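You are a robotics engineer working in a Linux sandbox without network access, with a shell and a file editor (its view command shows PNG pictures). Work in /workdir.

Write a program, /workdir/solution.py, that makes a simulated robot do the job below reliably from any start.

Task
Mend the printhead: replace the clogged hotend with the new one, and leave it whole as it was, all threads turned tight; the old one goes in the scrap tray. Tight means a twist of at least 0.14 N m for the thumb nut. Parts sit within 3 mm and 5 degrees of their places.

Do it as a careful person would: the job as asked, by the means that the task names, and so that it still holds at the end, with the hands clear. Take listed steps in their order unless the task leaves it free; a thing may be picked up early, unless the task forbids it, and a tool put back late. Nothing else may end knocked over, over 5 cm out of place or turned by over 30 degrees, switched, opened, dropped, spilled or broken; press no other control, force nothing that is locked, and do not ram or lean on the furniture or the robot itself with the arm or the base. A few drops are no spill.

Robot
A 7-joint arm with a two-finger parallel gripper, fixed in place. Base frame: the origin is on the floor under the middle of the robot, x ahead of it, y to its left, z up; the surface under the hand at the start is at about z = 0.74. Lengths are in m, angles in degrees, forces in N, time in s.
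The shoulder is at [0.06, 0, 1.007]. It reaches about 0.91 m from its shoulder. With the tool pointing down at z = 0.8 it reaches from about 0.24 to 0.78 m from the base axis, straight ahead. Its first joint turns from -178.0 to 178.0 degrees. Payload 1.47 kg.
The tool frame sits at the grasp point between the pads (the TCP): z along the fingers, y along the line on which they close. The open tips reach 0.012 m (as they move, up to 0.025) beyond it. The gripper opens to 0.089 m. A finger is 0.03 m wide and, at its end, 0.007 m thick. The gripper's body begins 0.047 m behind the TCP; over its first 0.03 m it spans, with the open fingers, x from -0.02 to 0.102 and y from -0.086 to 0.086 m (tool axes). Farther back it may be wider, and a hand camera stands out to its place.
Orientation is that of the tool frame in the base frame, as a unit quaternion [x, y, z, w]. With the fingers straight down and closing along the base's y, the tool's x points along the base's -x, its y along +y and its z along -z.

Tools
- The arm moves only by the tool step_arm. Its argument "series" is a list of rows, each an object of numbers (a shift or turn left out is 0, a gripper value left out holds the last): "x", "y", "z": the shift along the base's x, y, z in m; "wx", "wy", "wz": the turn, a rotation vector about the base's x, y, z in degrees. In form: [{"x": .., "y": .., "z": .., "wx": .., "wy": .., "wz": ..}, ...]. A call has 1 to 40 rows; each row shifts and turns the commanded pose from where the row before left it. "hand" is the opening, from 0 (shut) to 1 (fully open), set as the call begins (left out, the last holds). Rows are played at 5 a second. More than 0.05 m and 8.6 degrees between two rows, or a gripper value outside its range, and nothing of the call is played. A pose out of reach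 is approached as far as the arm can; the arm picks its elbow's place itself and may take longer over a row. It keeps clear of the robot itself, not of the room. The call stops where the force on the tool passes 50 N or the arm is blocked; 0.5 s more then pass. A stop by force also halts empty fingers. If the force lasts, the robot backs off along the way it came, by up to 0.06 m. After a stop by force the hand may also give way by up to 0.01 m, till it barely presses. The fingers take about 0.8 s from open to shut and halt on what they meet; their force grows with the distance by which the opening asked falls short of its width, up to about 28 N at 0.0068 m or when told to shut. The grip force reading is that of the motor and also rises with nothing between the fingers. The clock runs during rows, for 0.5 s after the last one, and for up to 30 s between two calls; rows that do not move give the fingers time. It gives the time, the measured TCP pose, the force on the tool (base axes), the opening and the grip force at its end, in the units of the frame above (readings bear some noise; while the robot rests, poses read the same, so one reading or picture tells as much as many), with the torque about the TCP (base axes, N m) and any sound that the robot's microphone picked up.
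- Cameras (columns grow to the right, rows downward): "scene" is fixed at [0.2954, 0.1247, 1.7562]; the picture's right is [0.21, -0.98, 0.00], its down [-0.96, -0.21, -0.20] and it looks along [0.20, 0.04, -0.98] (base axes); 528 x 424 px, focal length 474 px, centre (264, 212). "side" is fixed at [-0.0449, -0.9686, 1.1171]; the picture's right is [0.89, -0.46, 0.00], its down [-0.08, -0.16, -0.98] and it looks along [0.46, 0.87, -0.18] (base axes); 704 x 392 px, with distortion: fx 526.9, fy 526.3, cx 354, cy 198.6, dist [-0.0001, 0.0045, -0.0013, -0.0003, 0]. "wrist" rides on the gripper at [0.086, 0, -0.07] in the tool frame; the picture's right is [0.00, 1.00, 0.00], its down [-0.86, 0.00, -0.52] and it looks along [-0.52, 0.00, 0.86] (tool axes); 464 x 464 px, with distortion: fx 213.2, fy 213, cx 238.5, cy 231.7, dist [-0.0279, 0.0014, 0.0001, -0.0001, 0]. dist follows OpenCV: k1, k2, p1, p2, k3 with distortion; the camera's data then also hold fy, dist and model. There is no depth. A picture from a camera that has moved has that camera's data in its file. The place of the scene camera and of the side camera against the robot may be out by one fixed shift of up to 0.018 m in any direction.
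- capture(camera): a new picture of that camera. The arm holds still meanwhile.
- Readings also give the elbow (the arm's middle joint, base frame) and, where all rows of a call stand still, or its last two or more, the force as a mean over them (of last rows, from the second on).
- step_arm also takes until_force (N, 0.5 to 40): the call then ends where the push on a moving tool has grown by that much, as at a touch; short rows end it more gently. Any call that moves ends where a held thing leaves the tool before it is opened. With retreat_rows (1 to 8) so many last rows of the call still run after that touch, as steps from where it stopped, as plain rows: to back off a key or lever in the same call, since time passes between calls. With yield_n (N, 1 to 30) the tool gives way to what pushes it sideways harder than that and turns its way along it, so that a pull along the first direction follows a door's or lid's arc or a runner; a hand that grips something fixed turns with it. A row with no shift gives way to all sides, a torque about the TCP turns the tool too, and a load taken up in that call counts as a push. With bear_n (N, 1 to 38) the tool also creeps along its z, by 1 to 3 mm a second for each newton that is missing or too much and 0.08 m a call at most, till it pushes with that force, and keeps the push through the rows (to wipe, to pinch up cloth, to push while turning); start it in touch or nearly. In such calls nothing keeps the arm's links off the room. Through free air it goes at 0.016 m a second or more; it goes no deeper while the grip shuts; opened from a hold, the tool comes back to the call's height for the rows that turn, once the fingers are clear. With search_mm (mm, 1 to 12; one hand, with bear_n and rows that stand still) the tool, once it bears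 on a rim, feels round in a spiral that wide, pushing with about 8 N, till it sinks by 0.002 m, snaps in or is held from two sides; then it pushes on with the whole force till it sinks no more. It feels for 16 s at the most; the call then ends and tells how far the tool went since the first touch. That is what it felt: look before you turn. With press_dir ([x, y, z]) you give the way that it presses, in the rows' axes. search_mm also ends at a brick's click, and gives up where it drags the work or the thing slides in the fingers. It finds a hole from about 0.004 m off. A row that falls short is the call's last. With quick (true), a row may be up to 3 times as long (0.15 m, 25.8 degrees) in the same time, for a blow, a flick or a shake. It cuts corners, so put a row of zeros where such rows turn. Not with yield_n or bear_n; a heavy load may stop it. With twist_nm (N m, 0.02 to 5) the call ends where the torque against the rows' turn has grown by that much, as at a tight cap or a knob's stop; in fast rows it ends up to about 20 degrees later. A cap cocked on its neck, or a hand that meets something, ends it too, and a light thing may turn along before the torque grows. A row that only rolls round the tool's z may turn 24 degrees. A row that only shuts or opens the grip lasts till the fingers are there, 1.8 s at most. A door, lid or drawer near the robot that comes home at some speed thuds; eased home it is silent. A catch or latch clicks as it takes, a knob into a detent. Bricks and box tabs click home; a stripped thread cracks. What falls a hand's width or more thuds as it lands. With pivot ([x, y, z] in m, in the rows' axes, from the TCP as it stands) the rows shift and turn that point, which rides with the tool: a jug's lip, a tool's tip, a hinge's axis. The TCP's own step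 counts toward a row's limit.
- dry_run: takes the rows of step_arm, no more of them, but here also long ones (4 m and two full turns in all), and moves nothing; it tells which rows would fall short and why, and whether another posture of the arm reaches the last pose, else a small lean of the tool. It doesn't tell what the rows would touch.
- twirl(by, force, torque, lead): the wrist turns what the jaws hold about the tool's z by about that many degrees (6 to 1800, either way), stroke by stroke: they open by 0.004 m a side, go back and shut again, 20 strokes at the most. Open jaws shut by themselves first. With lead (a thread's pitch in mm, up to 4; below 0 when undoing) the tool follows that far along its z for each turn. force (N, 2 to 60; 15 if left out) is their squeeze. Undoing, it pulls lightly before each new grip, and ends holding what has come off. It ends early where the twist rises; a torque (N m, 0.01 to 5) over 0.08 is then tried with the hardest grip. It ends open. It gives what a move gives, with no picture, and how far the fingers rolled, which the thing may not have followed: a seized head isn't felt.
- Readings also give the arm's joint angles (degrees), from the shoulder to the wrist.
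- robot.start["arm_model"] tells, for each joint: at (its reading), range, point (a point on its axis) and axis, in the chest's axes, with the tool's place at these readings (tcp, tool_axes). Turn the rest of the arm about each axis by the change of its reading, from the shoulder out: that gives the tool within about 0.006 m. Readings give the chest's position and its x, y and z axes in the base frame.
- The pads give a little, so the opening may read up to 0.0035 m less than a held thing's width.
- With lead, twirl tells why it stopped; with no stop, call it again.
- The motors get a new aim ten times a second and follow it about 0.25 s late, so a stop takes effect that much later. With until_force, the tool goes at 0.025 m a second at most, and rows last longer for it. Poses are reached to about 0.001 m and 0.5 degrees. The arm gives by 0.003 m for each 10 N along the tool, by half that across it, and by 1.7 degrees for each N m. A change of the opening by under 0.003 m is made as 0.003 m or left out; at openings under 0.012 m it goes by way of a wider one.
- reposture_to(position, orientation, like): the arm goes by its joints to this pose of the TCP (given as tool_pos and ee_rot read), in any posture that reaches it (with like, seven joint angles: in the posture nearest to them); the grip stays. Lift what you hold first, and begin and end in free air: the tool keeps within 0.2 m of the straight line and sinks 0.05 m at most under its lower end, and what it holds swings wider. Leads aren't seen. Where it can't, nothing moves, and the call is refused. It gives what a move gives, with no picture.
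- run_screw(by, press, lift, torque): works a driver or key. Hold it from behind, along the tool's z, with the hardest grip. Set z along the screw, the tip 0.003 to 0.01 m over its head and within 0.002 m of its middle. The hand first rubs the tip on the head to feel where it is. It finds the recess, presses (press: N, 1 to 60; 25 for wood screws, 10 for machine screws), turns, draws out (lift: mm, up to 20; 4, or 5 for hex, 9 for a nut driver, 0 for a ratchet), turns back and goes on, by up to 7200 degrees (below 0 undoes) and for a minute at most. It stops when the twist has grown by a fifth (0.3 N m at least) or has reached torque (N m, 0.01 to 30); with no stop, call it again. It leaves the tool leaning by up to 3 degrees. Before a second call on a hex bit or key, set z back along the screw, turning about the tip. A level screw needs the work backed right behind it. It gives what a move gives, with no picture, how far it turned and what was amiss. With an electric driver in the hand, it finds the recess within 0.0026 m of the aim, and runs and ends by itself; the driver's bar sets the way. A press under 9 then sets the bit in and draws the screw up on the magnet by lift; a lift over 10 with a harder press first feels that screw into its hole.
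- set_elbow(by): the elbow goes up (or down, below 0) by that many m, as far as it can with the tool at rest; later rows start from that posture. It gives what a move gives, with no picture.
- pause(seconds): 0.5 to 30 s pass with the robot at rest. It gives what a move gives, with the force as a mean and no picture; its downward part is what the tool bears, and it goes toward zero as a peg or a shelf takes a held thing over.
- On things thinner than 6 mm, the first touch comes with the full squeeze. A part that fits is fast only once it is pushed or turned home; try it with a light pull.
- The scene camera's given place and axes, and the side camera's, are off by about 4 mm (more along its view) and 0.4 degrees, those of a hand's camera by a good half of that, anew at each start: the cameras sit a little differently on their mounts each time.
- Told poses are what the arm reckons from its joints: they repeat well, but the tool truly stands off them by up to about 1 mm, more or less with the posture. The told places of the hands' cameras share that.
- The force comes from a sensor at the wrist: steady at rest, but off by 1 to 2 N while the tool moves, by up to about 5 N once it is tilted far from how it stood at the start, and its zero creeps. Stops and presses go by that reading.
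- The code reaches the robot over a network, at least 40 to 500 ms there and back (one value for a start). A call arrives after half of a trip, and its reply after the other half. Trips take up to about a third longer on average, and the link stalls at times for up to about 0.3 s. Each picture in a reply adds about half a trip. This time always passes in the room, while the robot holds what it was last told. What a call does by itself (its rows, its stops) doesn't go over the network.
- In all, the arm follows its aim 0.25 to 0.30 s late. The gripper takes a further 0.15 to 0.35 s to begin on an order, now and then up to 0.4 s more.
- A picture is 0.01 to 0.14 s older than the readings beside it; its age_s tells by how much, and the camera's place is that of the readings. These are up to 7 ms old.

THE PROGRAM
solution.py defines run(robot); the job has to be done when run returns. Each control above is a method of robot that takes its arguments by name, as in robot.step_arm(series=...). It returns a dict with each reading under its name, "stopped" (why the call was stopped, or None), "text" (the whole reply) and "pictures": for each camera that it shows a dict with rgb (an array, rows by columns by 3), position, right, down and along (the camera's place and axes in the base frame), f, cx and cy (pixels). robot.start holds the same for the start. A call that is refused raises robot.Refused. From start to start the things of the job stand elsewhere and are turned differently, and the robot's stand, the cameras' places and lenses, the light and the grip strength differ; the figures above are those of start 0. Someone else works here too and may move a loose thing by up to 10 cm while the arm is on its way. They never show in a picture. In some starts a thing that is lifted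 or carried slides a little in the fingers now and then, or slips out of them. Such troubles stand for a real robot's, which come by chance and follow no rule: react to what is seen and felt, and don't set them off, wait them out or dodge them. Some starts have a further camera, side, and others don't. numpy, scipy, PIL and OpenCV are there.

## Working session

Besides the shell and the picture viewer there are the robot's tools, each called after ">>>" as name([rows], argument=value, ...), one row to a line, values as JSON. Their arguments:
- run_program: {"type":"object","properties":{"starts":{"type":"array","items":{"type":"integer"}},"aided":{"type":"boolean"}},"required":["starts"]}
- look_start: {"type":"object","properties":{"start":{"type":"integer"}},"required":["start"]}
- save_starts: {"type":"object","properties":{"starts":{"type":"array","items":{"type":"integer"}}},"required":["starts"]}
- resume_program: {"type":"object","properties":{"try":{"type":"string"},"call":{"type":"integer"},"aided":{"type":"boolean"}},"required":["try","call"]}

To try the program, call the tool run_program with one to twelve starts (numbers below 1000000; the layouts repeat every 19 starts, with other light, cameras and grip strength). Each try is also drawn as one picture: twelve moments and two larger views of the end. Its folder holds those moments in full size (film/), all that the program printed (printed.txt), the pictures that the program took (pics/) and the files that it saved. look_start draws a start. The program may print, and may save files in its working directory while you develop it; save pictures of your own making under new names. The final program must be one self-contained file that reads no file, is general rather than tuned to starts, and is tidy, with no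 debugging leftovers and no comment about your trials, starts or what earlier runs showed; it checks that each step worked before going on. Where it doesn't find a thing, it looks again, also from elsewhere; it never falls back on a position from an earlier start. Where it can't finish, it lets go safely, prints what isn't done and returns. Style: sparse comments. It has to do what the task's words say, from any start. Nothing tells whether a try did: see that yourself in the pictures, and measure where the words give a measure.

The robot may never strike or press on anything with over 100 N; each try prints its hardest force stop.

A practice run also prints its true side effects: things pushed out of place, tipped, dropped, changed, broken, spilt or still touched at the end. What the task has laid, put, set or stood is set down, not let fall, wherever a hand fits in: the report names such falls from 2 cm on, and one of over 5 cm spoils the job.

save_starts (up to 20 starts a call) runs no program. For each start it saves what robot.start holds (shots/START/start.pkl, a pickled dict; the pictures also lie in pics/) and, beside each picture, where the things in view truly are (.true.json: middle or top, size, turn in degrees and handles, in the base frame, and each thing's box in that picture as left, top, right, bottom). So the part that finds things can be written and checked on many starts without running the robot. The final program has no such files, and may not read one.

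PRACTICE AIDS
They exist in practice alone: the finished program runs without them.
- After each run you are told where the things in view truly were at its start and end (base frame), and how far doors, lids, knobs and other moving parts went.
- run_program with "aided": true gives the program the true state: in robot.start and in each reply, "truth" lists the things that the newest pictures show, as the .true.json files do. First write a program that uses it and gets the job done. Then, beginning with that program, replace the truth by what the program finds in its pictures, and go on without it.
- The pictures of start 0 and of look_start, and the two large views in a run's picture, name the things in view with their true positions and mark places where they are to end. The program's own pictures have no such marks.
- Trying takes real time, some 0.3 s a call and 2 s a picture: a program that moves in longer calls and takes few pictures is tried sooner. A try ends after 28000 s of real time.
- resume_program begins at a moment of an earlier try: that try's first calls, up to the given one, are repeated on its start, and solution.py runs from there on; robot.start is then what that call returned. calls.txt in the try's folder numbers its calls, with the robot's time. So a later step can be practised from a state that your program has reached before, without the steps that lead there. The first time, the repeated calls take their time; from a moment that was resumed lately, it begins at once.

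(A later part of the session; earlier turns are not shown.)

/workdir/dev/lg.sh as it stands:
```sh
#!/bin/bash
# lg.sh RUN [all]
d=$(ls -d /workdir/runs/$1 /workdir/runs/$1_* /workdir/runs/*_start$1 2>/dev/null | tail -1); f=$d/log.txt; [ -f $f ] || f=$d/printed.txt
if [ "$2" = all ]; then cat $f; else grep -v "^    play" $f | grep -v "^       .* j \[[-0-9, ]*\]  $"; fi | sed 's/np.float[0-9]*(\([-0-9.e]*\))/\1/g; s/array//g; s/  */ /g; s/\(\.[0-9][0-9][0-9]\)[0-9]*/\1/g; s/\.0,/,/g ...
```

```bash
cd /workdir/dev; sed -n 1,420p p3_job.py
```

```text
# ---------------------------------------------------------------- parts and grips

LEANS = (0, -8, 8, -16, 16, -24, 24, -30, 30, 38, 45, 53, 60)


class Grip:
    """Fingers closing along an axis of a part, their tips at one of the depths beyond `centre` (part frame, mm).

    `fits` marks a grip firm enough to bring the part to its seat."""

    def __init__(self, axis, width, depths, centre=(0, 0, 0), offsets=(0,), cost=0.0, fits=False):
        self.axis, self.width, self.centre = axis, width * MM, MM * np.array(centre)
        self.depths, self.offsets, self.cost, self.fits = depths, offsets, cost, fits

    def choices(self, T):
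        """(cost, tool pose, way in) for each way of taking this grip on a part that lies at T."""
        for closing in np.outer((1, -1), T[:3, :3] @ self.axis):
            if abs(closing[2]) > 0.75:
                return
            down = (closing * closing[2] - Z) / np.sqrt(1 - closing[2] ** 2)
            frame = pose(carry(T, self.centre))
            frame[:3, :3] = np.column_stack([np.cross(closing, down), closing, down])
            for lean, depth, offset in itertools.product(LEANS, self.depths, self.offsets):
                cost = self.cost + 8 * abs(closing[2]) + abs(lean) / 10 + abs(offset) / 5 + 0.6 * (self.depths[0] - depth)
                yield cost, frame @ spin(Y, lean) @ pose((offset * MM, 0, depth * MM - tip_reach(self.width))), down


class Part:
    """`home` is its middle in the printhead's frame; `alike` lists the turns that leave it as it was.

    It may first meet its seat `entry` above home, and has gone in once it is no more than `rest` above (mm)."""

    def __init__(self, name, model, home=(0, 0, 0), entry=0, rest=0, grips=(), alike=(np.eye(4),)):
        self.name, self.model, self.grips, self.alike = name, model, grips, alike
        self.home, self.entry, self.rest = pose(MM * np.array(home)), entry * MM, rest * MM
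        self.pose = None
        self.seated = False

    def tilt(self, T):
        return min(tilt_of(T @ turn) for turn in self.alike)


def make_cover():
    offsets = (0, -6, 6, -12, 12)
    return Part('cover', COVER, (0, 0, 51.7), 38, 3.0, [
        Grip(X, 46, (3, 0, -4, -8), offsets=offsets, fits=True),
        Grip(Y, 80, (3, 0, -4, -8), offsets=offsets, cost=2)])


def make_nut():
    turns = [pose(yaw=yaw) for yaw in range(0, 360, 15)]
    across = [Grip(turn[:3, 0], 19.8, (6.5, 4, 2, 0), (0, 0, 2), (0, -5, 5, -9, 9), fits=True) for turn in turns[:12]]
    return Part('thumb nut', NUT, (0, 26, 61), 8, 7.4, [*across, Grip(Z, 14, (6, 3), offsets=(0, -6, 6), cost=2)], turns)


def make_bar():
    along = (0, -8, 8, -18, 18)
    return Part('clamp bar', BAR, (0, 0, 50), 16, 1.2, [
        Grip(X, 14, (2.4, 0), offsets=along, fits=True),
        Grip(Y, 68, (2.4, 0), offsets=(0, -5, 5, -9, 9), cost=1),
        Grip(Z, 8, (4, 0), offsets=along, cost=2)], [pose(), spin(X, 180), spin(Y, 180), spin(Z, 180)])


def make_hotend(name, alike):
    offsets = (0, -4, 4, -8, 8, -11, 11)
    return Part(name, HOTEND, (0, 0, 38), 6, 3.6, [
        Grip(X, 48.4, (4, 2.5), (11.2, 0, 0), offsets, fits=True),
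        Grip(Y, 22, (5, 2), offsets=offsets),
        Grip(Z, 16, (6, 3), offsets=offsets, cost=1),
        Grip(Y, 18, (5, 3), (23, 0, 0), (-10.5, 10.5), cost=-1),
        Grip(Z, 12, (6, 3), (23, 0, 0), (-10.5, 10.5))], alike)


def set_downs(part, held, width):
    """(cost, tool pose) for each way of setting a part held so down on the origin, cheapest first.

    A part that lies the wrong way up is turned by leaning the hand, and may tip the last of the way."""
    axis = held[:3, 2] if abs(held[1, 2]) < 0.7 else held[:3, 0]
    hand, options = hand_model(width), []
    for quarter in range(4):
        flat = wrap(90 * quarter - np.degrees(np.arctan2(axis[0], axis[2])))
        for tip in (0, -15, 15, -30, 30):
            if -32 < flat + tip < 62:
                tool = DOWN @ spin(Y, flat + tip)
                own, fingers = part.model.lowest(tool @ held), hand.lowest(tool)
                wrong = part.tilt(DOWN @ spin(Y, flat) @ held)
                cost = wrong / 3 + abs(tip) / 5 + abs(flat + tip) / 15 + max(0, own - fingers) / MM / 2
                options.append((cost, pose((*-(tool @ held)[:2, 3], -min(own, fingers))) @ tool))
    return sorted(options, key=first)


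# ---------------------------------------------------------------- the bench

HOVER = 0.05
MARGIN = 0.008
CLUTTER = 0.035


class Bench:
    """What stands where, and how the hand gets about and looks at it."""

    def __init__(self, robot):
        self.robot, self.arm = robot, Arm(robot)
        self.cover, self.nut, self.bar, self.tray = make_cover(), make_nut(), make_bar(), Part('scrap tray', TRAY)
        self.new = make_hotend('new hotend', [pose(), spin(X, 180)])
        self.old = make_hotend('clogged hotend', QUARTER_TURNS)
        self.parts = [self.cover, self.nut, self.bar, self.old, self.new, self.tray]
        self.table, self.head, self.leaflet, self.white = 0.74, None, None, None
        self.holding, self.held, self.grip_width = None, None, None
        self.setbacks = 0

    def things(self, *without):
        """All that is known to stand on the table, as (model, pose)."""
        loose = [(p.model, p.pose) for p in self.parts if p is not self.holding and p not in without]
        return [(model, T) for model, T in [(HEAD, self.head), (LEAFLET, self.leaflet), *loose] if T is not None]

    def carried(self, tool):
        return [(self.holding.model, tool @ self.held)] if self.holding else []

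    def room(self, tool, width, *without, load=(), floor=0.0):
        """The hand's clearance at this pose."""
        table = (TABLE, pose((0, 0, self.table + floor)))
        return clearance([(hand_model(width), tool), *load], [table, *self.things(*without)])

    def set_head(self, T):
        self.head = T
        for part in self.parts:
            if part.seated:
                part.pose = T @ part.home

    def whim(self):
        """A little chance in each choice, so that a failed step is not repeated in just the same way."""
        return CHANCE.uniform(0, min(self.setbacks, 3))

    # ---- getting about

    def check_hold(self):
        part, arm = self.holding, self.arm
        if part is None:
            return
        if 'left the tool' in arm.text or arm.width < self.grip_width - 6 * MM:
            self.holding, part.pose = None, arm.tool @ self.held
            raise Mishap(f'the {part.name} slipped out of the fingers')
        if abs(arm.width - self.grip_width) > 2 * MM:
            self.grip_width = arm.width
            raise Mishap(f'the {part.name} shifted in the fingers')

    def go(self, *targets, **options):
        """A move through free air, which must not lose what the hand holds."""
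        stopped = self.arm.move(*targets, **options)
        self.check_hold()
        if stopped:
            raise Mishap(f'a move was stopped: {stopped}')

    def route(self, target):
        """Up, across and down, no higher than the things in the way ask; None if there is no such way."""
        arm = self.arm
        start = arm.tool

        def clear(T):
            load = self.carried(raised(T, -MARGIN))
            return arm.slack(T) > 0.003 and self.room(T, arm.width, load=load, floor=CLUTTER) > MARGIN

        aside = arm.upright((start[:3, 3] + target[:3, 3]) / 2 * (0.8, 0.8, 1), arm.twist(target))
        low, high = sorted((start[2, 3], target[2, 3]))
        for stops in ([start, target], [start, aside, target]):
            for z in (*np.arange(high, high + 0.2, 0.01), *np.arange(low, high, 0.03)[::-1]):
                level = [raised(T, z - T[2, 3]) for T in stops]
                if all(map(clear, [T for A, B in zip(level, level[1:]) for T in arm.line(A, B, 0.015, 12)][::-1])):
                    return [*level, target]

    def travel(self, target):
        route = self.route(target)
        if route is None:
            raise Mishap('there is no clear way')
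        self.go(*route, step=0.025 if self.holding else 0.04, rest=2)

    def picture_from(self, tools):
        """A picture from the first of these tool poses that the hand can get to."""
        for tool in tools:
            roomy = self.arm.reaches(tool) and self.room(tool, self.arm.width, load=self.carried(tool)) > 2 * MARGIN
            if roomy and self.route(tool):
                self.travel(tool)
                return self.arm.picture()
        raise Mishap('there is no room to look from')

    def aim(self, point, height, twist, behind, side=0.0):
        """The tool pose that high above the table with the camera that far behind and beside the point."""
        spot = np.array([*point[:2], self.table + height])
        return self.arm.upright(spot, twist) @ pose((behind - self.arm.eye[0], side, 0))

    def look_at(self, point, height, twist=0.0, behind=0.07):
        distance = np.hypot(*point[:2])
        return self.picture_from(self.aim(point * max(distance - inward, 0.36) / distance, height + lift, twist, behind)
                                 for lift in (0, 0.03, 0.06, 0.1) for inward in (0, 0.03, 0.07, 0.12, 0.2, 0.3))

    def view(self, point, height, part=None, earlier=()):
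        """A picture of the spot from where little hides it, and from another side than the earlier ones."""
        arm, options = self.arm, []
        cloud = (*point[:2], self.table) + MM * grid((-15, 0, 15), (-15, 0, 15), (7, 18, 40)).reshape(-1, 3)
        middle, things, hand = cloud.mean(0), self.things(part), hand_model(arm.width, whole=False)
        for twist, lift, behind, side in itertools.product(range(-150, 151, 50), (0, 0.04, 0.1), (0.1, 0.45, 0.8), (0, -0.45, 0.45)):
            distance = height + lift - arm.eye[2]
            tool = self.aim(point, height + lift, twist, behind * distance, side * distance)
            eye = carry(tool, arm.eye)
            shown = 1 - hidden(eye, cloud, [*things, (hand, tool), *self.carried(tool)], 0).mean()
            fresh = min([0.8, *(np.linalg.norm(unit(eye - middle) - unit(p.eye - middle)) for p in earlier)])
            cost = 8 * np.linalg.norm(eye - middle) - 5 * shown - 2.5 * fresh + abs(twist - arm.roll) / 300
            options.append((cost + 0.2 * self.whim(), tool))
        return self.picture_from(tool for _, tool in sorted(options, key=first))

    def overviews(self):
        """Pictures of all sides of the printhead and of the whole table, from the fixed camera and the hand's."""
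        arm = self.arm
        yield arm.picture('scene')
        middle = 15
        if self.head is not None:
            middle = arm.heading(self.head[:3, 3])
            for x, y in ((-0.02, 0.065), (-0.15, 0), (-0.02, -0.075), (0.09, 0)):
                yield self.view(carry(self.head, (x, y, 0)), 0.16)
        for turn in (0, 35, -35, 70, -70):
            point = carry(pose(arm.shoulder, middle + turn), (0.45, 0, 0))
            yield self.look_at(point, 0.25, 150 if turn < 0 else -150, 0.13)
            yield arm.picture('scene')
            yield self.look_at(point * 1.3, 0.25)

    # ---- finding the printhead

    def sightings(self, picture, model, faces, others=(), count=8):
        """(merit, pose) for where one picture shows the model lying on the table, best first."""
        height = MM * model.blob[1][2] - model.lowest(pose())
        centres = blobs([picture], model, (0.3, 0), 0.7, [self.table + height], others, count)
        found = [f[1:] for centre in centres for f in find([picture], model, centre, faces, self.table, others)[:1]]
        log('  seen', [(round(s, 2), np.round(T[:3, 3] * 1e3).tolist(), round(yaw_of(T)), round(tilt_of(T))) for s, T in sorted(found, key=first, reverse=True)[:3]]) #DBG
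        return sorted(found, key=first, reverse=True)

    def find_head(self):
        start = self.robot.start['pictures']
        fingers = [(hand_model(self.arm.width, whole=False), self.arm.tool)]
        pictures = [] if self.setbacks else [Picture(start['scene']), Picture(start['wrist'], fingers)]
        self.arm.set_opening(FULL_OPENING)
        self.arm.unfold()
        for picture in itertools.chain(pictures, self.overviews()):
            for merit, T in self.sightings(picture, HEAD, FACES[:1], count=16)[:1]:
                if merit > 0.42 and self.survey(T):
                    return True
        raise Trouble('the printhead was not found')

    def survey(self, guess):
        """Fit the printhead's pose and the camera's mount together, from pictures all round it."""
        arm, middle = self.arm, carry(guess, (-0.02, 0, 0))
        pictures = [self.look_at(middle, 0.2, -145)]
        found = self.sightings(pictures[0], HEAD, FACES[:1], count=16)
        if not found or found[0][0] < 0.45:
            return False
        middle = carry(found[0][1], (-0.02, 0, 0))
        for twist, height, behind in ((-70, 0.13, 0.06), (85, 0.2, 0.07), (0, 0.12, 0.07)):
            pictures.append(self.look_at(middle, height, twist, behind))

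        def solve(T, height):
            def state(q):
                return nudged(T, [*q[6:9], 0, 0, q[9]]), nudged(np.eye(4), q[:6])

            spread = [0.003] * 3 + [0.007] * 3 + [0.01, 0.01, height, 0.03]
            return fit(pictures, HEAD, state, spread, [(COVER, T @ self.cover.home)], (8, 6, 6, 4, 3, 2, 2))

        head, mount = solve(found[0][1], 0.005)
        log('survey', np.round(mount[:3, 3] * 1e3, 2), np.round(head[:3, 3] * 1e3, 2), yaw_of(head), support(pictures, HEAD, head, [(COVER, head @ self.cover.home)])) #DBG
        if support(pictures, HEAD, head, [(COVER, head @ self.cover.home)]) < 0.6:
            return False
        self.white = pictures[-1].colour(carry(head, MM * grid(range(-88, -46, 3), range(-39, -18, 3), 30)))
        self.leaflet = find_leaflet(pictures, head, self.white)
        log('leaflet', self.leaflet is not None and (np.round((inverse(head) @ self.leaflet)[:3, 3] * 1e3), wrap(yaw_of(self.leaflet) - yaw_of(head)))) #DBG
        for part in (self.cover, self.nut, self.bar, self.old):
            part.seated = True
        self.set_head(head)
        head, arm.mount = solve(raised(head, self.touch_cover()), 0)
        self.set_head(head)
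        self.table = head[2, 3]
        return True

    def touch_cover(self):
        """How much higher the cover is felt than seen."""
        arm = self.arm
        top = self.cover.pose @ pose((0, 0, COVER.boxes[0, 1, 2] + tip_reach(0)))
        touching = min((top @ pose(yaw=yaw) @ DOWN for yaw in (90, 270)), key=lambda T: abs(arm.twist(T)))
        arm.set_opening(0)
        self.travel(raised(touching, 0.012))
        if not arm.feel(0.024, 2.5, 0.001):
            raise Mishap('the cover is not where it was seen')
        error = (arm.tool - touching)[2, 3]
        log('touch', error) #DBG
        self.go(raised(touching, 0.03))
        return error

    def recheck_head(self, picture):
        """The arm's told poses err a little with its posture, so the printhead is measured anew near each step."""
        others = [(p.model, p.pose) for p in self.parts if p.seated] + self.carried(self.arm.tool)
        T, borne = fit_pose([picture], HEAD, self.head, (1, 1, 0), (0, 0, 0.2), others, reaches=(4, 3, 2, 2))
        log('  head', np.round((T - self.head)[:3, 3] * 1e3, 2), round(wrap(yaw_of(T) - yaw_of(self.head)), 2), round(borne, 2)) #DBG
        if borne > 0.6 and gap(T, self.head) < 3 * MM:
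            self.set_head(T)

    # ---- finding loose things

    def faces(self, part):
        return FACES[:1] if part is self.tray else FACES

    def guesses(self, part):
        """Where the part may be: where it last was, then wherever wider pictures show its like."""
        def near():
            if part.pose is not None:
                yield self.view(part.pose[:3, 3], 0.22, part)

        if part.pose is not None:
            yield part.pose[:3, 3]
        others = [thing for thing in self.things(part) if thing[0] not in (HEAD, TRAY)]
        for picture in itertools.chain(near(), self.overviews()):
            found = self.sightings(picture, part.model, self.faces(part), others)
            yield from [T[:3, 3] for merit, T in found if merit > 0.55 and np.hypot(*T[:2, 3]) < 0.9][:2]

    def is_it(self, part, pictures, T):
        """The clogged hotend is told from the new one by its scorched, brown block."""
        if part.model is not HOTEND:
            return True
        block = carry(T, MM * grid((21, 23, 25), (-3, 0, 3), (-2, 2)))
        red, _, blue = np.median([np.log(picture.colour(block) / self.white) for picture in pictures], 0)
        log('    tint', part.name, round(red - blue, 2)) #DBG
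        return (red - blue > 0.25) == (part is self.old)

    def measure(self, part, pictures, around):
        """The part's pose near that point, or None. Lying flat on the table is likelier than raised or leaning."""
        others, faces, best = self.things(part), self.faces(part), (0, 0, None)
        ways = [(1.0, faces, self.table), (0.9, faces, None), (0.8, (), None)][:1 if part is self.tray else 3]
        for centre in blobs(pictures, part.model, around, 0.07, self.table + np.arange(0.006, 0.075, 0.004), others, 5):
            for weight, *way in ways:
                for evidence, merit, T in find(pictures, part.model, centre, *way, others)[:1]:
                    log('    way', weight, round(evidence), round(merit, 2), np.round(T[:3, 3] * 1e3, 1), round(yaw_of(T)), round(tilt_of(T))) #DBG
                    if merit > 0.5 and weight * evidence > best[0] and self.is_it(part, pictures, T):
                        best = weight * evidence, merit, T
            if best[1] > 0.7:
                break
        return best[2]

    def locate(self, part):
        """Find the loose part and measure its pose from three sides."""
        log('  locate', part.name) #DBG
        if not self.holding and self.arm.opening < FULL_OPENING:
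            self.arm.set_opening(FULL_OPENING)
        height, empty = 0.15 if part is self.tray else 0.09, []
        for guess in self.guesses(part):
            while not any(np.hypot(*(guess - spot)[:2]) < 0.025 for spot in empty):
                pictures = []
                for _ in range(3):
                    pictures.append(self.view(guess, height, part, pictures))
                empty.append(guess)
                T = self.measure(part, pictures, guess)
                true_loc(self, part, T, guess) #DBG
                if T is not None and np.hypot(*(guess - T[:3, 3])[:2]) < 0.035:
                    part.pose = T
                    return True
                guess = guess if T is None else T[:3, 3]
        raise Mishap(f'the {part.name} was not found')


# ---------------------------------------------------------------- the job

TRIES = 10


class Job(Bench):

    # ---- picking up

    def usable(self, tool, width, part, floor=0.0):
        """Whether the hand reaches this pose, can rise from it, and has room there."""
        arm = self.arm
        within = arm.reaches(tool) and arm.slack(raised(tool, HOVER)) > 0.004
        return within and self.room(tool, width, part, floor=floor) > 0.2 * MM

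    def places(self, part):
        return [self.head @ part.home @ turn for turn in part.alike]

    def seat_for(self, part, grip, held):
        """The pose in which a part held so goes onto its seat, or None if it needs another grip."""
        if not grip.fits or abs(held[2, 2]) < 0.9999 or (part is self.nut and abs(held[0, 3]) > 3 * MM):
            return None
        for goal in sorted(self.places(part), key=lambda T: abs(self.arm.twist(T @ inverse(held)))):
            tool = raised(goal, 2.5 * MM) @ inverse(held)
            if tool[2, 2] < 0 and self.usable(tool, grip.width + 6 * MM, part):
                return goal

    def plan_grasp(self, part, fitting):
        """The best way to take the part as it lies: (grip, tool pose, way in, opening, sideways shift)."""
        choices = [(cost + abs(self.arm.twist(tool)) / 60 + self.whim(), grip, tool, down)
                   for grip in part.grips for cost, tool, down in grip.choices(part.pose)]
        best, plan, things = np.inf, None, self.things(part)
        for cost, grip, tool, down in sorted(choices, key=first):
            if cost >= best:
                break
            held, hand = inverse(tool) @ part.pose, hand_model(grip.width + 2 * MM)
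            if hand.lowest(tool) < self.table + 0.8 * MM:
                continue
            onward = min([cost for cost, _ in set_downs(part, held, grip.width)], default=np.inf) + 6 * fitting
            if cost + (0 if fitting and grip.fits and onward < 7 else onward) >= best:
                continue
            if not self.usable(tool, grip.width, part):
                continue
            if part is not self.nut and clearance([(hand, tool)], [(part.model, part.pose)]) < 0:
                continue
            cost += 0 if fitting and self.seat_for(part, grip, held) is not None else onward
            for spare, shift in ((14, 0), (9, 0), (12, 3), (12, -3), (6, 0)):
                opening = min(grip.width + spare * MM, FULL_OPENING)
                way = [(hand_model(opening), pose(-down * s) @ tool @ pose((0, shift * MM, 0))) for s in (0, 0.02, 0.04)]
                free = clearance(way, things) / MM
                total = cost + (14 - spare) / 4 + abs(shift) / 3 + (0 if part.seated else max(0, 4 - free))
                if free > 0.2 and total < best:
                    best, plan = total, (grip, tool, down, opening, shift * MM)
```

```bash
cd /workdir/dev; sed -n 421,900p p3_job.py
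```

```text
        if plan is None:
            raise Mishap(f'there is no room to grip the {part.name}')
        log('  plan', part.name, round(best, 2), 'w', plan[0].width, np.round((inverse(plan[1]) @ part.pose)[:3, 3] * 1e3, 1), 'twist', round(self.arm.twist(plan[1])), 'lean', round(np.degrees(np.arcsin(plan[1][2, 0]))), plan[3:]) #DBG
        return plan

    def grasp(self, part, fitting):
        arm = self.arm
        grip, tool, down, opening, shift = self.plan_grasp(part, fitting)
        held = inverse(tool) @ part.pose
        arm.set_opening(FULL_OPENING)
        self.travel(pose(-down * HOVER) @ tool)
        picture = arm.picture()
        if part.seated:
            self.recheck_head(picture)
        else:
            T, borne = fit_pose([picture], part.model, part.pose, (1.5, 1.5, 0), (0, 0, 1.5), self.things(part))
            log('  hover', np.round((T - part.pose)[:3, 3] * 1e3, 2), round(angle(T, part.pose), 2), round(borne, 2)) #DBG
            if borne < 0.45 - 0.05 * self.setbacks or gap(T, part.pose) > 4 * MM:
                raise Mishap(f'the {part.name} is no longer where it was')
            part.pose = T
        arm.set_opening(opening)
        tool = part.pose @ inverse(held)
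        target = tool @ pose((0, shift, 0))
        top = carry(part.pose, part.model.corners())[:, 2].max()
        above = pose(-down * (top + 4 * MM - hand_model(opening).lowest(target))) @ target
        self.go(above, step=0.01)
        arm.settle(above)
        if arm.move(target, step=0.003, turn=False, until_force=3) and gap(arm.tool, target) > 2 * MM:
            raise Mishap(f'a finger met something at the {part.name}')
        arm.set_opening(0)
        part.seated = False
        if abs(arm.width - grip.width) > 3 * MM:
            raise Mishap(f'the grip on the {part.name} failed')
        error = carry(inverse(arm.tool), tool[:3, 3])
        self.holding, self.held, self.grip_width = part, pose(error * (1, 0, 1)) @ held, arm.width
        return grip

    def unscrew(self):
        arm, nut = self.arm, self.holding
        self.holding = None
        for _ in range(4):
            if 'come off' in arm.twirl(by=-1800, force=30, lead=-1.0):
                arm.set_opening(0)
                self.holding = nut
                return self.check_hold()
        raise Mishap('the thumb nut does not come off')

    def pick_up(self, part, fitting=False):
        """Gives the grip that was used."""
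        grip = self.grasp(part, fitting)
        if part is self.nut and tilt_of(part.pose) < 10 and gap(part.pose, self.head @ part.home) < part.entry:
            self.unscrew()
        self.go(raised(self.arm.tool, part.entry + 0.01), step=0.004, turn=False)
        self.recheck_hold(self.arm.picture())
        return grip

    def recheck_hold(self, picture):
        """Follow a part that has slid down in the fingers."""
        model, tool = self.holding.model, self.arm.tool
        fits = [fit_pose([picture], model, raised(tool @ self.held, -slid), (0.7, 0.5, 3), (0, 0, 0), axes=tool[:3, :3])
                for slid in (0, 0.005, 0.01, 0.015)]
        T, borne = max(fits, key=lambda f: f[1] - 5 * gap(f[0], tool @ self.held))
        slid = (inverse(tool) @ T - self.held)[2, 3]
        log('  hold', self.holding.name, np.round((inverse(tool) @ T - self.held)[:3, 3] * 1e3, 2), round(borne, 2)) #DBG
        true_hold(self) #DBG
        if borne > 0.5 and abs(slid) > 1.8 * MM:
            self.held = pose((0, 0, slid)) @ self.held

    # ---- setting down

    def release(self):
        arm, part = self.arm, self.holding
        part.pose = arm.tool @ self.held
        spare = next((s for s in (14 * MM, 9 * MM) if self.room(arm.tool, self.grip_width + s, floor=-0.01) > 0), 6 * MM)
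        self.holding = None
        arm.set_opening(self.grip_width + spare)
        self.go(raised(arm.tool, 0.04), step=0.008, turn=False)

    def plan_release(self, spots):
        """The best tool pose for setting the held part down on one of the (cost, point)."""
        arm, part = self.arm, self.holding
        options = [(cost + extra + abs(twist) / 45 + self.whim(), arm.upright(point, twist) @ DOWN @ tool)
                   for cost, tool in set_downs(part, self.held, self.grip_width)
                   for extra, point in spots for twist in range(-135, 136, 15)]
        for _, tool in sorted(options, key=first):
            roomy = self.usable(raised(tool, 1.5 * MM), self.grip_width + 10 * MM, part)
            if roomy and clearance(self.carried(raised(tool, 0.006)), self.things()) > 0.004:
                log('  release', round(_, 1), np.round(tool[:3, 3] * 1e3, 1), 'twist', round(arm.twist(tool)), 'lean', round(np.degrees(np.arcsin(tool[2, 0]))), 'tilt', round(tilt_of(tool @ self.held))) #DBG
                return tool
        raise Mishap(f'there is no room to set the {part.name} down')

    def set_down(self, tool):
        arm = self.arm
        level = self.holding.model.lowest(tool @ self.held)
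        self.travel(raised(tool, 0.018))
        touched = arm.feel(0.028, 2.5)
        self.check_hold()
        self.recheck_hold(arm.picture())
        if not touched or self.holding.model.lowest(arm.tool @ self.held) > level + 0.007:
            raise Mishap(f'there is no level ground for the {self.holding.name}')
        self.release()

    def parking(self, part):
        """(cost, point) for spots of plain, free table in front of the printhead; best first."""
        picture = self.look_at(carry(self.head, (0, -0.16, 0)), 0.22, behind=0.08)
        points = carry(self.head, grid(np.arange(-0.3, 0.3, 0.003), np.arange(-0.36, -0.03, 0.003), 0)[:, :, 0])
        pixels, seen = picture.in_sight(points, self.carried(self.arm.tool))
        view = cv2.GaussianBlur(np.log(sample(picture.rgb, pixels) + 12), (0, 0), 1)
        busy = cv2.morphologyEx(view, cv2.MORPH_GRADIENT, np.ones((3, 3))).max(2) > 0.15
        plain = 0.003 * cv2.distanceTransform(np.pad(seen & ~busy, 1).astype(np.uint8), cv2.DIST_L2, 5)[1:-1, 1:-1]
        radius = np.linalg.norm(part.model.corners()[:, :2], axis=1).max()
        spots = []
        for point, margin in zip(points[::5, ::5].reshape(-1, 3), plain[::5, ::5].ravel() - radius):
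            if margin > 0 and np.hypot(*point[:2]) > 0.34:
                free = clearance([(part.model, pose(point + 0.01 * Z, yaw_of(self.head)))], self.things(part))
                distance = np.linalg.norm(point - self.head[:3, 3])
                spots.append((50 * (distance + 3 * max(0, 0.045 - free) + 2 * max(0, 0.02 - margin)), point))
        if not spots:
            raise Mishap('there is no free spot on the table')
        return sorted(spots, key=first)[:20]

    def park(self, spots=None):
        self.set_down(self.plan_release(spots or self.parking(self.holding)))

    # ---- the steps; each tells whether it is done

    def take_off(self, part):
        spots = self.parking(part)
        if not part.seated:
            self.locate(part)
        self.pick_up(part)
        self.park(spots)
        return True

    def in_tray(self, part):
        corners = carry(inverse(self.tray.pose) @ part.pose, part.model.corners())
        return np.all(np.abs(corners) < (0.063, 0.048, 0.03))

    def scrap(self, part):
        if self.setbacks:
            self.locate(self.tray)
        if not part.seated:
            self.locate(part)
            if self.in_tray(part):
                return True
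        self.pick_up(part)
        self.travel(raised(self.plan_release([(0, carry(self.tray.pose, 0.004 * Z))]), 0.06))
        T, borne = fit_pose([self.arm.picture()], TRAY, self.tray.pose, (4, 4, 0), (0, 0, 3), self.carried(self.arm.tool))
        log('  tray', np.round((T - self.tray.pose)[:3, 3] * 1e3, 1), borne) #DBG
        if borne < 0.45 or gap(T, self.tray.pose) > 0.008:
            self.locate(self.tray)
        self.set_down(self.plan_release([(0, carry(self.tray.pose, 0.004 * Z))]))
        part.pose, borne = fit_pose([self.arm.picture()], part.model, part.pose, (3, 3, 2), (4, 4, 4), self.things(part))
        log('  check', part.name, np.round(part.pose[:3, 3] * 1e3, 1), round(borne, 2)) #DBG
        return borne > 0.5 and self.in_tray(part)

    def sits(self, part):
        log('  sits', min((round(angle(part.pose, T), 1), np.round((inverse(self.head) @ part.pose - part.home)[:3, 3] * 1e3, 1).tolist()) for T in self.places(part))) #DBG
        return any(gap(part.pose, T) < 2.2 * MM and angle(part.pose, T) < 6 for T in self.places(part))

    def height(self):
        """How far the held part is above its place."""
        log('  height', round((self.arm.tool @ self.held - self.head @ self.holding.home)[2, 3] * 1e3, 2), np.round((self.arm.tool @ self.held - self.head @ self.holding.home)[:2, 3] * 1e3, 2)) #DBG
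        self.check_hold()
        return (self.arm.tool @ self.held - self.head @ self.holding.home)[2, 3]

    def insert(self, goal):
        """Lower the held part onto its seat, feeling for the way in if it rests on a rim."""
        arm, part = self.arm, self.holding
        place = inverse(self.head) @ goal
        self.travel(raised(goal, part.entry + 0.017) @ inverse(self.held))
        picture = arm.picture()
        self.recheck_hold(picture)
        self.recheck_head(picture)
        above = raised(self.head @ place, part.entry + 0.006) @ inverse(self.held)
        self.go(above, step=0.004)
        arm.settle(above)
        arm.feel(part.entry + 0.01, 3, 0.0015)
        for search in (3, 5, None):
            if self.height() > part.rest:
                self.recheck_hold(arm.picture())
            if self.height() <= part.rest:
                return
            if search:
                arm.play(STILL * 3, bear_n=6, search_mm=search)
        raise Mishap(f'the {part.name} does not go in')

    def tighten(self):
        arm, nut = self.arm, self.holding
        self.holding, nut.pose = None, arm.tool @ self.held
        tight = any('torque asked' in arm.twirl(by=1800, force=20, lead=1.0, torque=0.24) for _ in range(3))
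        tight = tight and 'torque asked' in arm.twirl(by=120, force=30, lead=1.0, torque=0.27)
        self.go(raised(arm.tool, 0.04), step=0.008, turn=False)
        nut.pose, borne = fit_pose([arm.picture()], NUT, self.head @ nut.home, (0.7, 0.7, 3), (0, 0, 0), self.things(nut))
        log('  check nut', tight, round(borne, 2)) #DBG
        return tight and self.sits(nut)

    def press(self):
        arm = self.arm
        for force in (24, 32):
            arm.play(STILL * 8, bear_n=force)
            if 'snap' in arm.text:
                break
        home = 'snap' in arm.text or self.height() < -1.5 * MM
        self.go(raised(arm.tool, 0.006), step=0.003, turn=False)
        return home

    def put_on(self, part):
        self.locate(part)
        if part in (self.new, self.bar) and self.sits(part):
            part.seated = True
            return True
        grip = self.pick_up(part, fitting=part.tilt(part.pose) < 0.5)
        goal = self.seat_for(part, grip, self.held) if part.tilt(part.pose) < 0.5 else None
        if goal is None:
            self.park()
            return False
        self.insert(goal)
        if part is self.nut:
            part.seated = self.tighten()
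            return part.seated
        home = part is not self.cover or self.press()
        self.release()
        picture = self.arm.picture()
        part.pose, borne = fit_pose([picture], part.model, goal, (2, 2, 2), (3, 3, 3), self.things(part))
        log('  check', part.name, round(borne, 2)) #DBG
        part.seated = home and borne > 0.5 and self.sits(part)
        return part.seated

    # ---- when a step fails

    def back_off(self):
        arm = self.arm
        arm.play(STILL * 2)
        if not self.holding:
            arm.set_opening(arm.width + 0.008)
        clear = self.holding.entry + 0.01 if self.holding else 0.04
        if self.room(arm.tool, arm.width, load=self.carried(arm.tool)) < 0.015:
            self.go(raised(arm.tool, clear), step=0.006, turn=False)

    def attempt(self, step, *part):
        self.setbacks, unsettled = 0, False
        for _ in range(TRIES):
            try:
                if unsettled:
                    self.back_off()
                unsettled = False
                if self.holding:
                    self.park()
                log('STEP', step.__name__, [p.name for p in part]) #DBG
                if step(*part):
                    return
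            except (Mishap, self.robot.Refused) as mishap:
                print(f'Trying again: {mishap}.')
                self.setbacks, unsettled = self.setbacks + 1, True
        raise Trouble('too many tries failed')

    def let_go(self):
        """Leave nothing in the hand, and the hand clear."""
        arm = self.arm
        with contextlib.suppress(Trouble, self.robot.Refused):
            if self.holding:
                self.park()
        with contextlib.suppress(Trouble, self.robot.Refused):
            if self.holding:
                arm.feel(arm.tool[2, 3] - self.table, 2.5)
                self.release()
            arm.move(raised(arm.tool, max(0.01, self.table + 0.2 - arm.tool[2, 3])), step=0.02, turn=False)

    def run(self):
        steps = [('find the printhead', self.find_head),
                 ('find the new hotend', self.locate, self.new),
                 ('find the scrap tray', self.locate, self.tray),
                 ('take off the cover', self.take_off, self.cover),
                 ('unscrew the thumb nut', self.take_off, self.nut),
                 ('take off the clamp bar', self.take_off, self.bar),
                 ('put the clogged hotend in the tray', self.scrap, self.old),
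                 ('seat the new hotend', self.put_on, self.new),
                 ('put on the clamp bar', self.put_on, self.bar),
                 ('tighten the thumb nut', self.put_on, self.nut),
                 ('press on the cover', self.put_on, self.cover)]
        try:
            while steps:
                self.attempt(*steps[0][1:])
                steps.pop(0)
            print('The printhead is mended.')
        except Trouble as trouble:
            print(f'Stopped, as {trouble}. Not done: {"; ".join(step[0] for step in steps)}.')
        self.let_go()


def run(robot):
    Job(robot).run()
```

```bash
cd /workdir/dev; ls ../runs | tail -20; ./lg.sh 023_start17 | grep -v "^ way" | cut -c1-200 | head -230
```

```text
020_start1914
021_start19000
021_start19001
021_start19003
021_start19005
021_start19007
021_start19008
021_start19009
021_start19010
021_start19012
021_start19014
021_start19015
021_start19016
022_start0
023_start0
023_start11
023_start17
023_start18
023_start4
023_start6
STEP find_head []
 seen [(0.72, [583, 233, 740.0], -90, 0), (0.26, [843, 185, 740.0], 95, 0), (0.22, [846, 306, 740.0], 87, 0)]
@wrist3 seen [(0.8, [590, 222, 742.0], -90, 0), (0.27, [850, 141, 740.0], -111, 0), (0.22, [842, 269, 740.0], -4, 0)]
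@wrist9survey [3.14 1.48 2.11] [591.54 224.78 742.86] -90.282 0.910
leaflet (([-73., 162., 0.]), 5.042)
 43.5 [591.7 225. 837.6] yaw 179.9 lean 0.3 F [0.2, 0.3, 0.6] w 0.0 j [41, 30, -21, 100, 13, 52, 15] stopped in row 18 TOUCH
touch -0.003
STEP locate ['new hotend']
 locate new hotend
@scene15 seen [(0.53, [983, 618, 748.0], -70, 0), (0.49, [949, 601, 751.0], -17, 90), (0.46, [464, 377, 748.0], -172, 180)]
@wrist17 seen [(0.92, [663, 215, 748.0], 69, 0), (0.41, [164, 146, 748.0], 16, 0), (0.41, [162, 147, 748.0], 7, 180)]
@wrist23 way 1.0 179 0.74 [662.3 217.4 748.9] 66 180
 tint new hotend -0.06
 LOC new hotend [666.9 227.6 748.9] 66 180 TRUE (([-1.9, 1.4, 1.1]), 69, 11)
STEP locate ['scrap tray']
 locate scrap tray
@scene24 seen [(0.98, [613, -49, 740.0], 90, 0), (0.54, [614, -283, 740.0], 0, 0), (0.4, [395, -38, 740.0], -90, 0)]
@wrist30 way 1.0 157 0.85 [620.2 -51.3 739.7] 90 0
 LOC scrap tray [620.2 -51.3 750.7] 90 0 TRUE (([-0.2, 1.3, 0.3]), -90, 0)
STEP take_off ['cover']
@wrist32 plan cover 0.39 w 0.046 [ 0. 0. 20.5] twist 23 lean 0 (0.06, 0.0)
@wrist34 head [ 0.22 -0.11 -0. ] 0.02 0.85
 120.4 [591.9 225.3 859.7] yaw 179.7 lean 0.1 F [0.2, 0, -0.3] w 0.045 j [34, 28, -13, 99, 8, 55, 18] ['heard: pop']
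@wrist44 hold cover [-0.4 -0.38 0.89] 0.91
 TRUE hold [-1.7 -1.7 0.3] tilt 0 dyaw 0
 release 10.4 [396.7 225.9 781.8] twist 0 lean 0 tilt 0
 124.1 [396.5 225.8 843.3] yaw -145.8 lean 0.4 F [0.4, -0.1, 0.2] w 0.010 j [40, -1, -6, 141, 0, 40, 0] stopped in row 11: the held thing left the tool
PRINT Trying again: the cover slipped out of the fingers.
STEP take_off ['cover']
@wrist50 locate cover
@wrist57 way 1.0 84 0.6 [439.5 227.8 760.4] -59 180
 LOC cover [424.7 218.9 761. ] 121 0 TRUE (([-1.7, 1.1, 0. ]), -59, 0)
 plan cover 0.2 w 0.046 [ 0. -0. 20.5] twist 0 lean 0 (0.06, 0.0)
@wrist59 hover [-0.22 0.42 -0. ] 0.2 0.95
@wrist69 hold cover [-0.14 0.38 0.8 ] 0.88
 TRUE hold [-0.2 -1.1 0.2] tilt 0 dyaw -180
 release 11.6 [381.6 315.1 781.7] twist 0 lean 0 tilt 0
 183.2 [382.1 314.9 781.6] yaw -135.8 lean 0.2 F [0.5, 0, 0.5] w 0.045 j [48, 15, -3, 133, 2, 32, -1] stopped in row 11 TOUCH
@wrist72 hold cover [-0.27 0.55 0.76] 0.88
 TRUE hold [-0.9 -1.5 -0.7] tilt 0 dyaw 180
STEP take_off ['thumb nut']
@wrist76 plan thumb nut 0.12 w 0.019 [-0. -0. 20.8] twist 7 lean 0 (0.033, 0.0)
@wrist79 head [-0.15 0.23 -0. ] -0.04 0.9
 387.8 [616. 225.4 832. ] yaw 24.7 lean 0.4 F [0.5, 0.2, -0.5] w 0.019 j [-9, 40, 40, 93, -29, 57, -165] it has come off its thread and is still held 
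@wrist93 hold thumb nut [-0.57 -0.78 0.79] 0.85
 TRUE hold [ 0.9 1.1 -0.1] tilt 0 dyaw 179
 release 7.5 [531.2 90. 767.3] twist 0 lean 0 tilt 0
 402.6 [530.4 90.4 767.6] yaw -168.9 lean 0.2 F [0.5, 0, 0.1] w 0.019 j [1, 21, 10, 126, -6, 33, 4] stopped in row 11 TOUCH
@wrist96 hold thumb nut [0.11 0.2 1.26] 0.62
 TRUE hold [-0.1 -0.6 0. ] tilt 0 dyaw 179
STEP take_off ['clamp bar']
@wrist100 plan clamp bar 0.39 w 0.014 [ 0. 0. 22.7] twist 23 lean 0 (0.028, 0.0)
@wrist103 head [-0.02 0. -0. ] 0.04 0.85
@wrist113 hold clamp bar [-0.43 0.09 -0.06] 0.7
 TRUE hold [-1.6 -0.9 -0.3] tilt 0 dyaw 0
 release 9.9 [396.5 196. 766.5] twist 0 lean 0 tilt 0
 440.7 [396.8 196. 766.7] yaw -150.2 lean 0.3 F [0.4, 0.2, 0.1] w 0.014 j [9, 9, 20, 146, -7, 26, 5] stopped in row 11 TOUCH
@wrist116 hold clamp bar [-0.81 0.24 -0.13] 0.86
 TRUE hold [-1.4 -0.8 -0.1] tilt 1 dyaw 0
STEP scrap ['clogged hotend']
 plan clogged hotend 2.27 w 0.018 [33.5 0. 20.2] twist -70 lean 0 (0.032, 0.0)
@wrist121 head [ 0.14 -0.07 -0. ] -0.04 0.92
@wrist131 hold clogged hotend [ 0.1 0.94 -0.28] 0.83
 TRUE hold [ 1.2 -0.2 -0.7] tilt 1 dyaw 0
 release 1.3 [606.1 -20.6 771.3] twist 63 lean 0 tilt 0
 470.2 [594.2 164.8 851.6] yaw -109.8 lean 0.0 F [0.4, 0.3, -0.3] w 0.0 j [2, 25, 17, 105, -9, 52, -47] stopped in row 5: the held thing left the tool
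PRINT Trying again: the clogged hotend slipped out of the fingers.
STEP scrap ['clogged hotend']
 locate scrap tray
@wrist142 way 1.0 174 0.91 [620.4 -51.8 739.2] 90 0
 LOC scrap tray [620.4 -51.8 750.2] 90 0 TRUE (([-0.4, 1.8, 0.8]), -90, 0)
 locate clogged hotend
@wrist148 way 1.0 22 0.38 [661.5 215.8 750.6] 93 90
 LOC none ([0.463, 0.183, 0.748], -23, 180)
@wrist150 seen [(0.86, [455, 187, 748.0], -24, 180), (0.73, [709, 259, 753.0], 141, 90), (0.35, [482, -194, 748.0], 177, 180)]
@wrist156 way 1.0 239 0.92 [454.3 185.9 747.8] -23 0
 tint clogged hotend 0.47
 LOC clogged hotend [464.6 181.6 747.8] -23 0 TRUE (([-1.6, 1.4, 0.2]), -23, 180)
 plan clogged hotend 1.46 w 0.022 [ 0. 0. 20.2] twist 48 lean 0 (0.036, 0.0)
@wrist158 hover [ 0.72 0.08 -0. ] 0.54 0.78
@wrist168 hold clogged hotend [-0.84 0.04 -0.51] 0.87
 TRUE hold [-2.6 -0.4 0.1] tilt 180 dyaw 1
 release 0.4 [620.5 -51.8 771.4] twist 0 lean 0 tilt 0
@wrist170 tray [-0.1 0.8 -0. ] 0.841
 release 0.2 [620.5 -51.8 771.4] twist 0 lean 0 tilt 0
 583.8 [620.9 -50.6 772.1] yaw 175.0 lean 0.3 F [0.7, 0.2, 0.1] w 0.021 j [-18, 34, 14, 106, -11, 42, 7] stopped in row 11 TOUCH
@wrist173 hold clogged hotend [-0.9 0.26 -1.03] 0.87
 TRUE hold [-2. -1.3 -0.2] tilt 180 dyaw 0
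@wrist176 check clogged hotend [620.2 -50.7 751.5] 0.86
STEP put_on ['new hotend']
 locate new hotend
@wrist183 way 1.0 71 0.67 [713.5 262.1 747.3] 65 0
 tint new hotend -0.73
 LOC new hotend [718.3 272.2 747.3] 65 0 TRUE (([-1.3, 2.8, 0.7]), 65, 0)
@wrist189 way 1.0 231 0.85 [713.7 262.5 748.1] 65 0
 tint new hotend -0.05
 LOC new hotend [718.4 272.6 748.1] 65 0 TRUE (([-1.4, 2.4, -0.1]), 65, 0)
 sits (155.6, [-38.3, 121.8, -29.6])
 plan new hotend 2.21 w 0.048 [ 0. -11.2 19.1] twist -133 lean 0 (0.062, 0.0)
@wrist191 hover [-0.02 0.73 -0. ] 0.21 0.85
@wrist201 hold new hotend [-0.38 0.39 1.19] 0.72
 TRUE hold [2.3 0.6 0.1] tilt 0 dyaw 0
@wrist203 hold new hotend [ 1.07 -0.01 1.52] 0.83
 TRUE hold [ 0.4 -0.8 -0. ] tilt 1 dyaw 0
 head [-0.09 -0.07 -0. ] -0.05 0.75
 683.0 [591.5 213.8 802.8] yaw 179.7 lean 0.2 F [0.1, 0.1, -0.6] w 0.048 j [6, 33, 19, 102, -14, 47, 31] stopped in row 6 TOUCH
 height 6.03 [-0.16 0.18]
@wrist210 hold new hotend [0.79 0.25 1.47] 0.67
 TRUE hold [ 0.6 -1.3 -0.2] tilt 0 dyaw 0
 height 6.03 [-0.16 0.18]
 692.0 [588.6 212.9 798.6] yaw 180.0 lean 1.4 F [-0.46, -1.03, 4.65] w 0.048 j [4, 32, 19, 104, -13, 45, 30] stopped in row 3: it sank and bears again, or is held from two sides
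 height 2.15 [-3.05 -0.19]
 height 2.15 [-3.05 -0.19]
@wrist214 check new hotend 0.77
 sits (0.7, [0.1, -0.6, 0.3])
STEP put_on ['clamp bar']
 locate clamp bar
@wrist221 way 1.0 239 0.91 [396.1 195.3 744.2] -61 0
 LOC clamp bar [396.1 195.3 744.2] -61 0 TRUE (([-1.1, 0.7, -0.2]), -60, 0)
 sits (29.8, [30.7, -195.4, -45.5])
 plan clamp bar 0.01 w 0.014 [ 0. -0. 22.7] twist 1 lean 0 (0.028, 0.0)
@wrist223 hover [ 0.04 0.11 -0. ] 0.05 0.93
@wrist233 hold clamp bar [-0.41 0.62 0.55] 0.77
 TRUE hold [-1.2 -0.6 -0.1] tilt 0 dyaw 0
@wrist235 hold clamp bar [-0.12 0.03 1.15] 0.65
 TRUE hold [-1.8 -1.4 0.6] tilt 0 dyaw 0
 head [ 0.1 0.01 -0. ] -0.03 0.91
 748.3 [592.4 225.1 828.1] yaw 179.5 lean 0.3 F [0.4, 0, -0.7] w 0.014 j [20, 30, 4, 100, -2, 50, 25] stopped in row 7 TOUCH
 height 15.02 [0.22 0.3 ]
@wrist242 hold clamp bar [-0.16 -0.05 0.34] 0.82
 TRUE hold [-2. -0.9 -0.3] tilt 0 dyaw 0
 height 15.02 [0.22 0.3 ]
 757.5 [590.9 224.6 813.5] yaw -179.5 lean 0.7 F [-0.44, -0.3, 4.34] w 0.014 j [19, 30, 4, 102, -3, 47, 24] stopped in row 3: it sank and bears again, or is held from two sides
 height 0.41 [-0.96 -0.02]
 height 0.41 [-0.96 -0.02]
@wrist246 check clamp bar 0.85
 sits (2.5, [0.1, 1.1, 0.6])
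STEP put_on ['thumb nut']
 locate thumb nut
@wrist253 way 1.0 122 0.87 [531.6 90. 747.1] 83 0
 LOC thumb nut [531.6 90. 747.1] 83 0 TRUE (([-1.6, 2. , -0.1]), 85, 0)
 plan thumb nut 0.04 w 0.019 [ 0. -0. 20.8] twist 3 lean 0 (0.033, 0.0)
@wrist255 hover [ 0.16 0.47 -0. ] 0.11 0.96
@wrist265 hold thumb nut [-0.56 0.25 0.6 ] 0.92
 TRUE hold [-1.4 -0.6 0.1] tilt 0 dyaw 2
@wrist267 hold thumb nut [-0.41 0.46 -0.31] 0.92
 TRUE hold [-1.6 -0.9 -0.2] tilt 1 dyaw 1
 head [-0.14 0.06 -0. ] 0.03 0.88
 816.6 [618.2 225.3 828.2] yaw -165.3 lean 0.3 F [1.1, 0.8, 0.1] w 0.019 j [24, 34, -3, 93, 3, 53, 6] stopped in row 7 TOUCH
 height 6.11 [-0.13 0.55]
 height 6.11 [-0.13 0.55]
 974.7 [616. 225.1 824.1] yaw 154.5 lean 0.9 F [0.93, 0.42, -0.47] w 0.029 j [23, 33, -1, 96, 1, 50, 47] the twist at the wrist rose to the torque asked for 
@wrist279 check nut False 0.86
STEP put_on ['thumb nut']
 locate thumb nut
@wrist286 way 1.0 -1 0.29 [631.6 232.2 749.5] -85 90
 LOC thumb nut [617.4 225.2 800.5] -115 0 TRUE (([-1.4, 0.8, 0.5]), 48, 0)
 plan thumb nut 0.03 w 0.019 [ 0. 0. 20.8] twist 2 lean 0 (0.033, 0.0)
@wrist288 hover [-0.06 -0.3 0. ] 0.05 0.8
 1231.1 [616.6 224.9 831.7] yaw 19.9 lean 0.6 F [1.2, 0.6, -0.8] w 0.019 j [-8, 40, 39, 92, -29, 58, -160] it has come off its thread and is still held 
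@wrist302 hold thumb nut [-0.71 -0.55 -1.73] 0.77
 TRUE hold [-0.5 1.2 -0.8] tilt 0 dyaw 149
@wrist304 hold thumb nut [-0.26 0.19 -0.21] 0.93
 TRUE hold [-0.8 -1.3 -1.6] tilt 1 dyaw 149
 head [ 0.04 0.09 -0. ] 0.01 0.88
 1251.7 [616.5 224.8 825.9] yaw -165.5 lean 0.3 F [0.9, 0.9, 0.0] w 0.019 j [17, 34, 6, 94, -4, 52, 10] stopped in row 8 TOUCH
 height 4.8 [-0.78 0.24]
 height 4.8 [-0.78 0.24]
 1410.3 [615.5 225.5 822.4] yaw 151.9 lean 1.2 F [1.2, 0.73, -0.37] w 0.029 j [24, 33, -2, 96, 0, 50, 50] the twist at the wrist rose to the torque asked for 
@wrist316 check nut False 0.81
STEP put_on ['thumb nut']
 locate thumb nut
@wrist323 way 1.0 0 0.25 [595.3 294.4 749.7] 168 90
 LOC thumb nut [617.5 225.4 800.4] -74 0 TRUE (([-1.5, 0.6, 0.6]), -14, 0)
 plan thumb nut 0.1 w 0.019 [-0. 0. 20.8] twist 6 lean 0 (0.033, 0.0)
@wrist325 hover [ 0.06 -0.68 -0. ] 0.02 0.75
 1673.9 [615.9 225.4 833.1] yaw 26.5 lean 0.7 F [1, 0.7, -0.3] w 0.019 j [-10, 40, 41, 94, -30, 57, -166] it has come off its thread and is still held 
@wrist339 hold thumb nut [-0.57 -0.52 0.78] 0.9
 TRUE hold [0.2 1. 0.9] tilt 1 dyaw 46
@wrist341 hold thumb nut [-0.05 0.22 0.49] 0.92
 TRUE hold [-0.2 -1.4 -0.5] tilt 1 dyaw 45
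 head [-0.15 0.05 -0. ] -0.0 0.89
 1694.7 [616.4 225.1 826.4] yaw -165.1 lean 0.2 F [0.8, 0.8, 0.5] w 0.019 j [17, 34, 7, 94, -5, 53, 10] stopped in row 8 TOUCH
 height 5.12 [-1.43 0.22]
 height 5.12 [-1.43 0.22]
 1853.5 [615.9 225.2 823.7] yaw 151.4 lean 0.6 F [1.36, 0.66, -0.14] w 0.029 j [24, 34, -3, 95, 2, 51, 50] the twist at the wrist rose to the torque asked for 
 1868.0 [616.2 225.1 823.7] yaw 116.8 lean 0.5 F [1.42, 0.6, 0.01] w 0.029 j [30, 34, -9, 95, 6, 52, 82] the twist at the wrist rose to the torque asked for 
@wrist353 check nut True 0.93
 sits (0, [-0.2, 0.1, -0.2])
STEP put_on ['cover']
 locate cover
@wrist360 way 1.0 567 0.92 [382.7 315.1 760.6] -46 0
 LOC cover [382.7 315.1 760.6] -46 0 TRUE (([-1.7, 0.9, 0.4]), -46, 0)
 plan cover 0.01 w 0.046 [ 0. 0. 20.5] twist 0 lean 0 (0.06, 0.0)
@wrist362 hover [-0.02 -0.5 -0. ] 0.01 0.93
@wrist372 hold cover [0.25 0.86 0.08] 0.87
 TRUE hold [ 0.1 -1.2 -0.9] tilt 0 dyaw 0
@wrist374 hold cover [ 0.35 -0.3 -0.04] 0.88
 TRUE hold [-1.1 -1.4 -1.2] tilt 0 dyaw 0
 head [ 0.16 0.01 -0. ] 0.03 0.91
 1928.6 [591.6 225.5 817.5] yaw 179.4 lean 0.3 F [0.9, 0.3, -0.1] w 0.045 j [27, 31, -4, 101, 3, 49, 22] stopped in row 28 TOUCH
 height 5.02 [-0.32 0.49]
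@wrist381 hold cover [ 0.41 -0.16 -0.48] 0.88
 TRUE hold [-0.3 -1.5 -1.6] tilt 0 dyaw 0
 height 5.02 [-0.32 0.49]
 1940.8 [591.4 225.2 812.6] yaw -178.9 lean 0.9 F [0.17, 0.41, 5.4] w 0.046 j [26, 31, -4, 100, 3, 49, 20] stopped in row 3: it sank and bears again, or is held from two sides
 height 0.13 [-0.73 0.1 ]
 height 0.13 [-0.73 0.1 ]
 1943.4 [591.4 225.1 811.2] yaw -179.3 lean 0.6 F [-9.66, -3.77, 20.04] w 0.045 j [26, 32, -4, 100, 3, 49, 21] ['heard: snap']
@wrist387 check cover 0.93
 sits (0.5, [0, -0.7, -0.9])
PRINT The printhead is mended.
```

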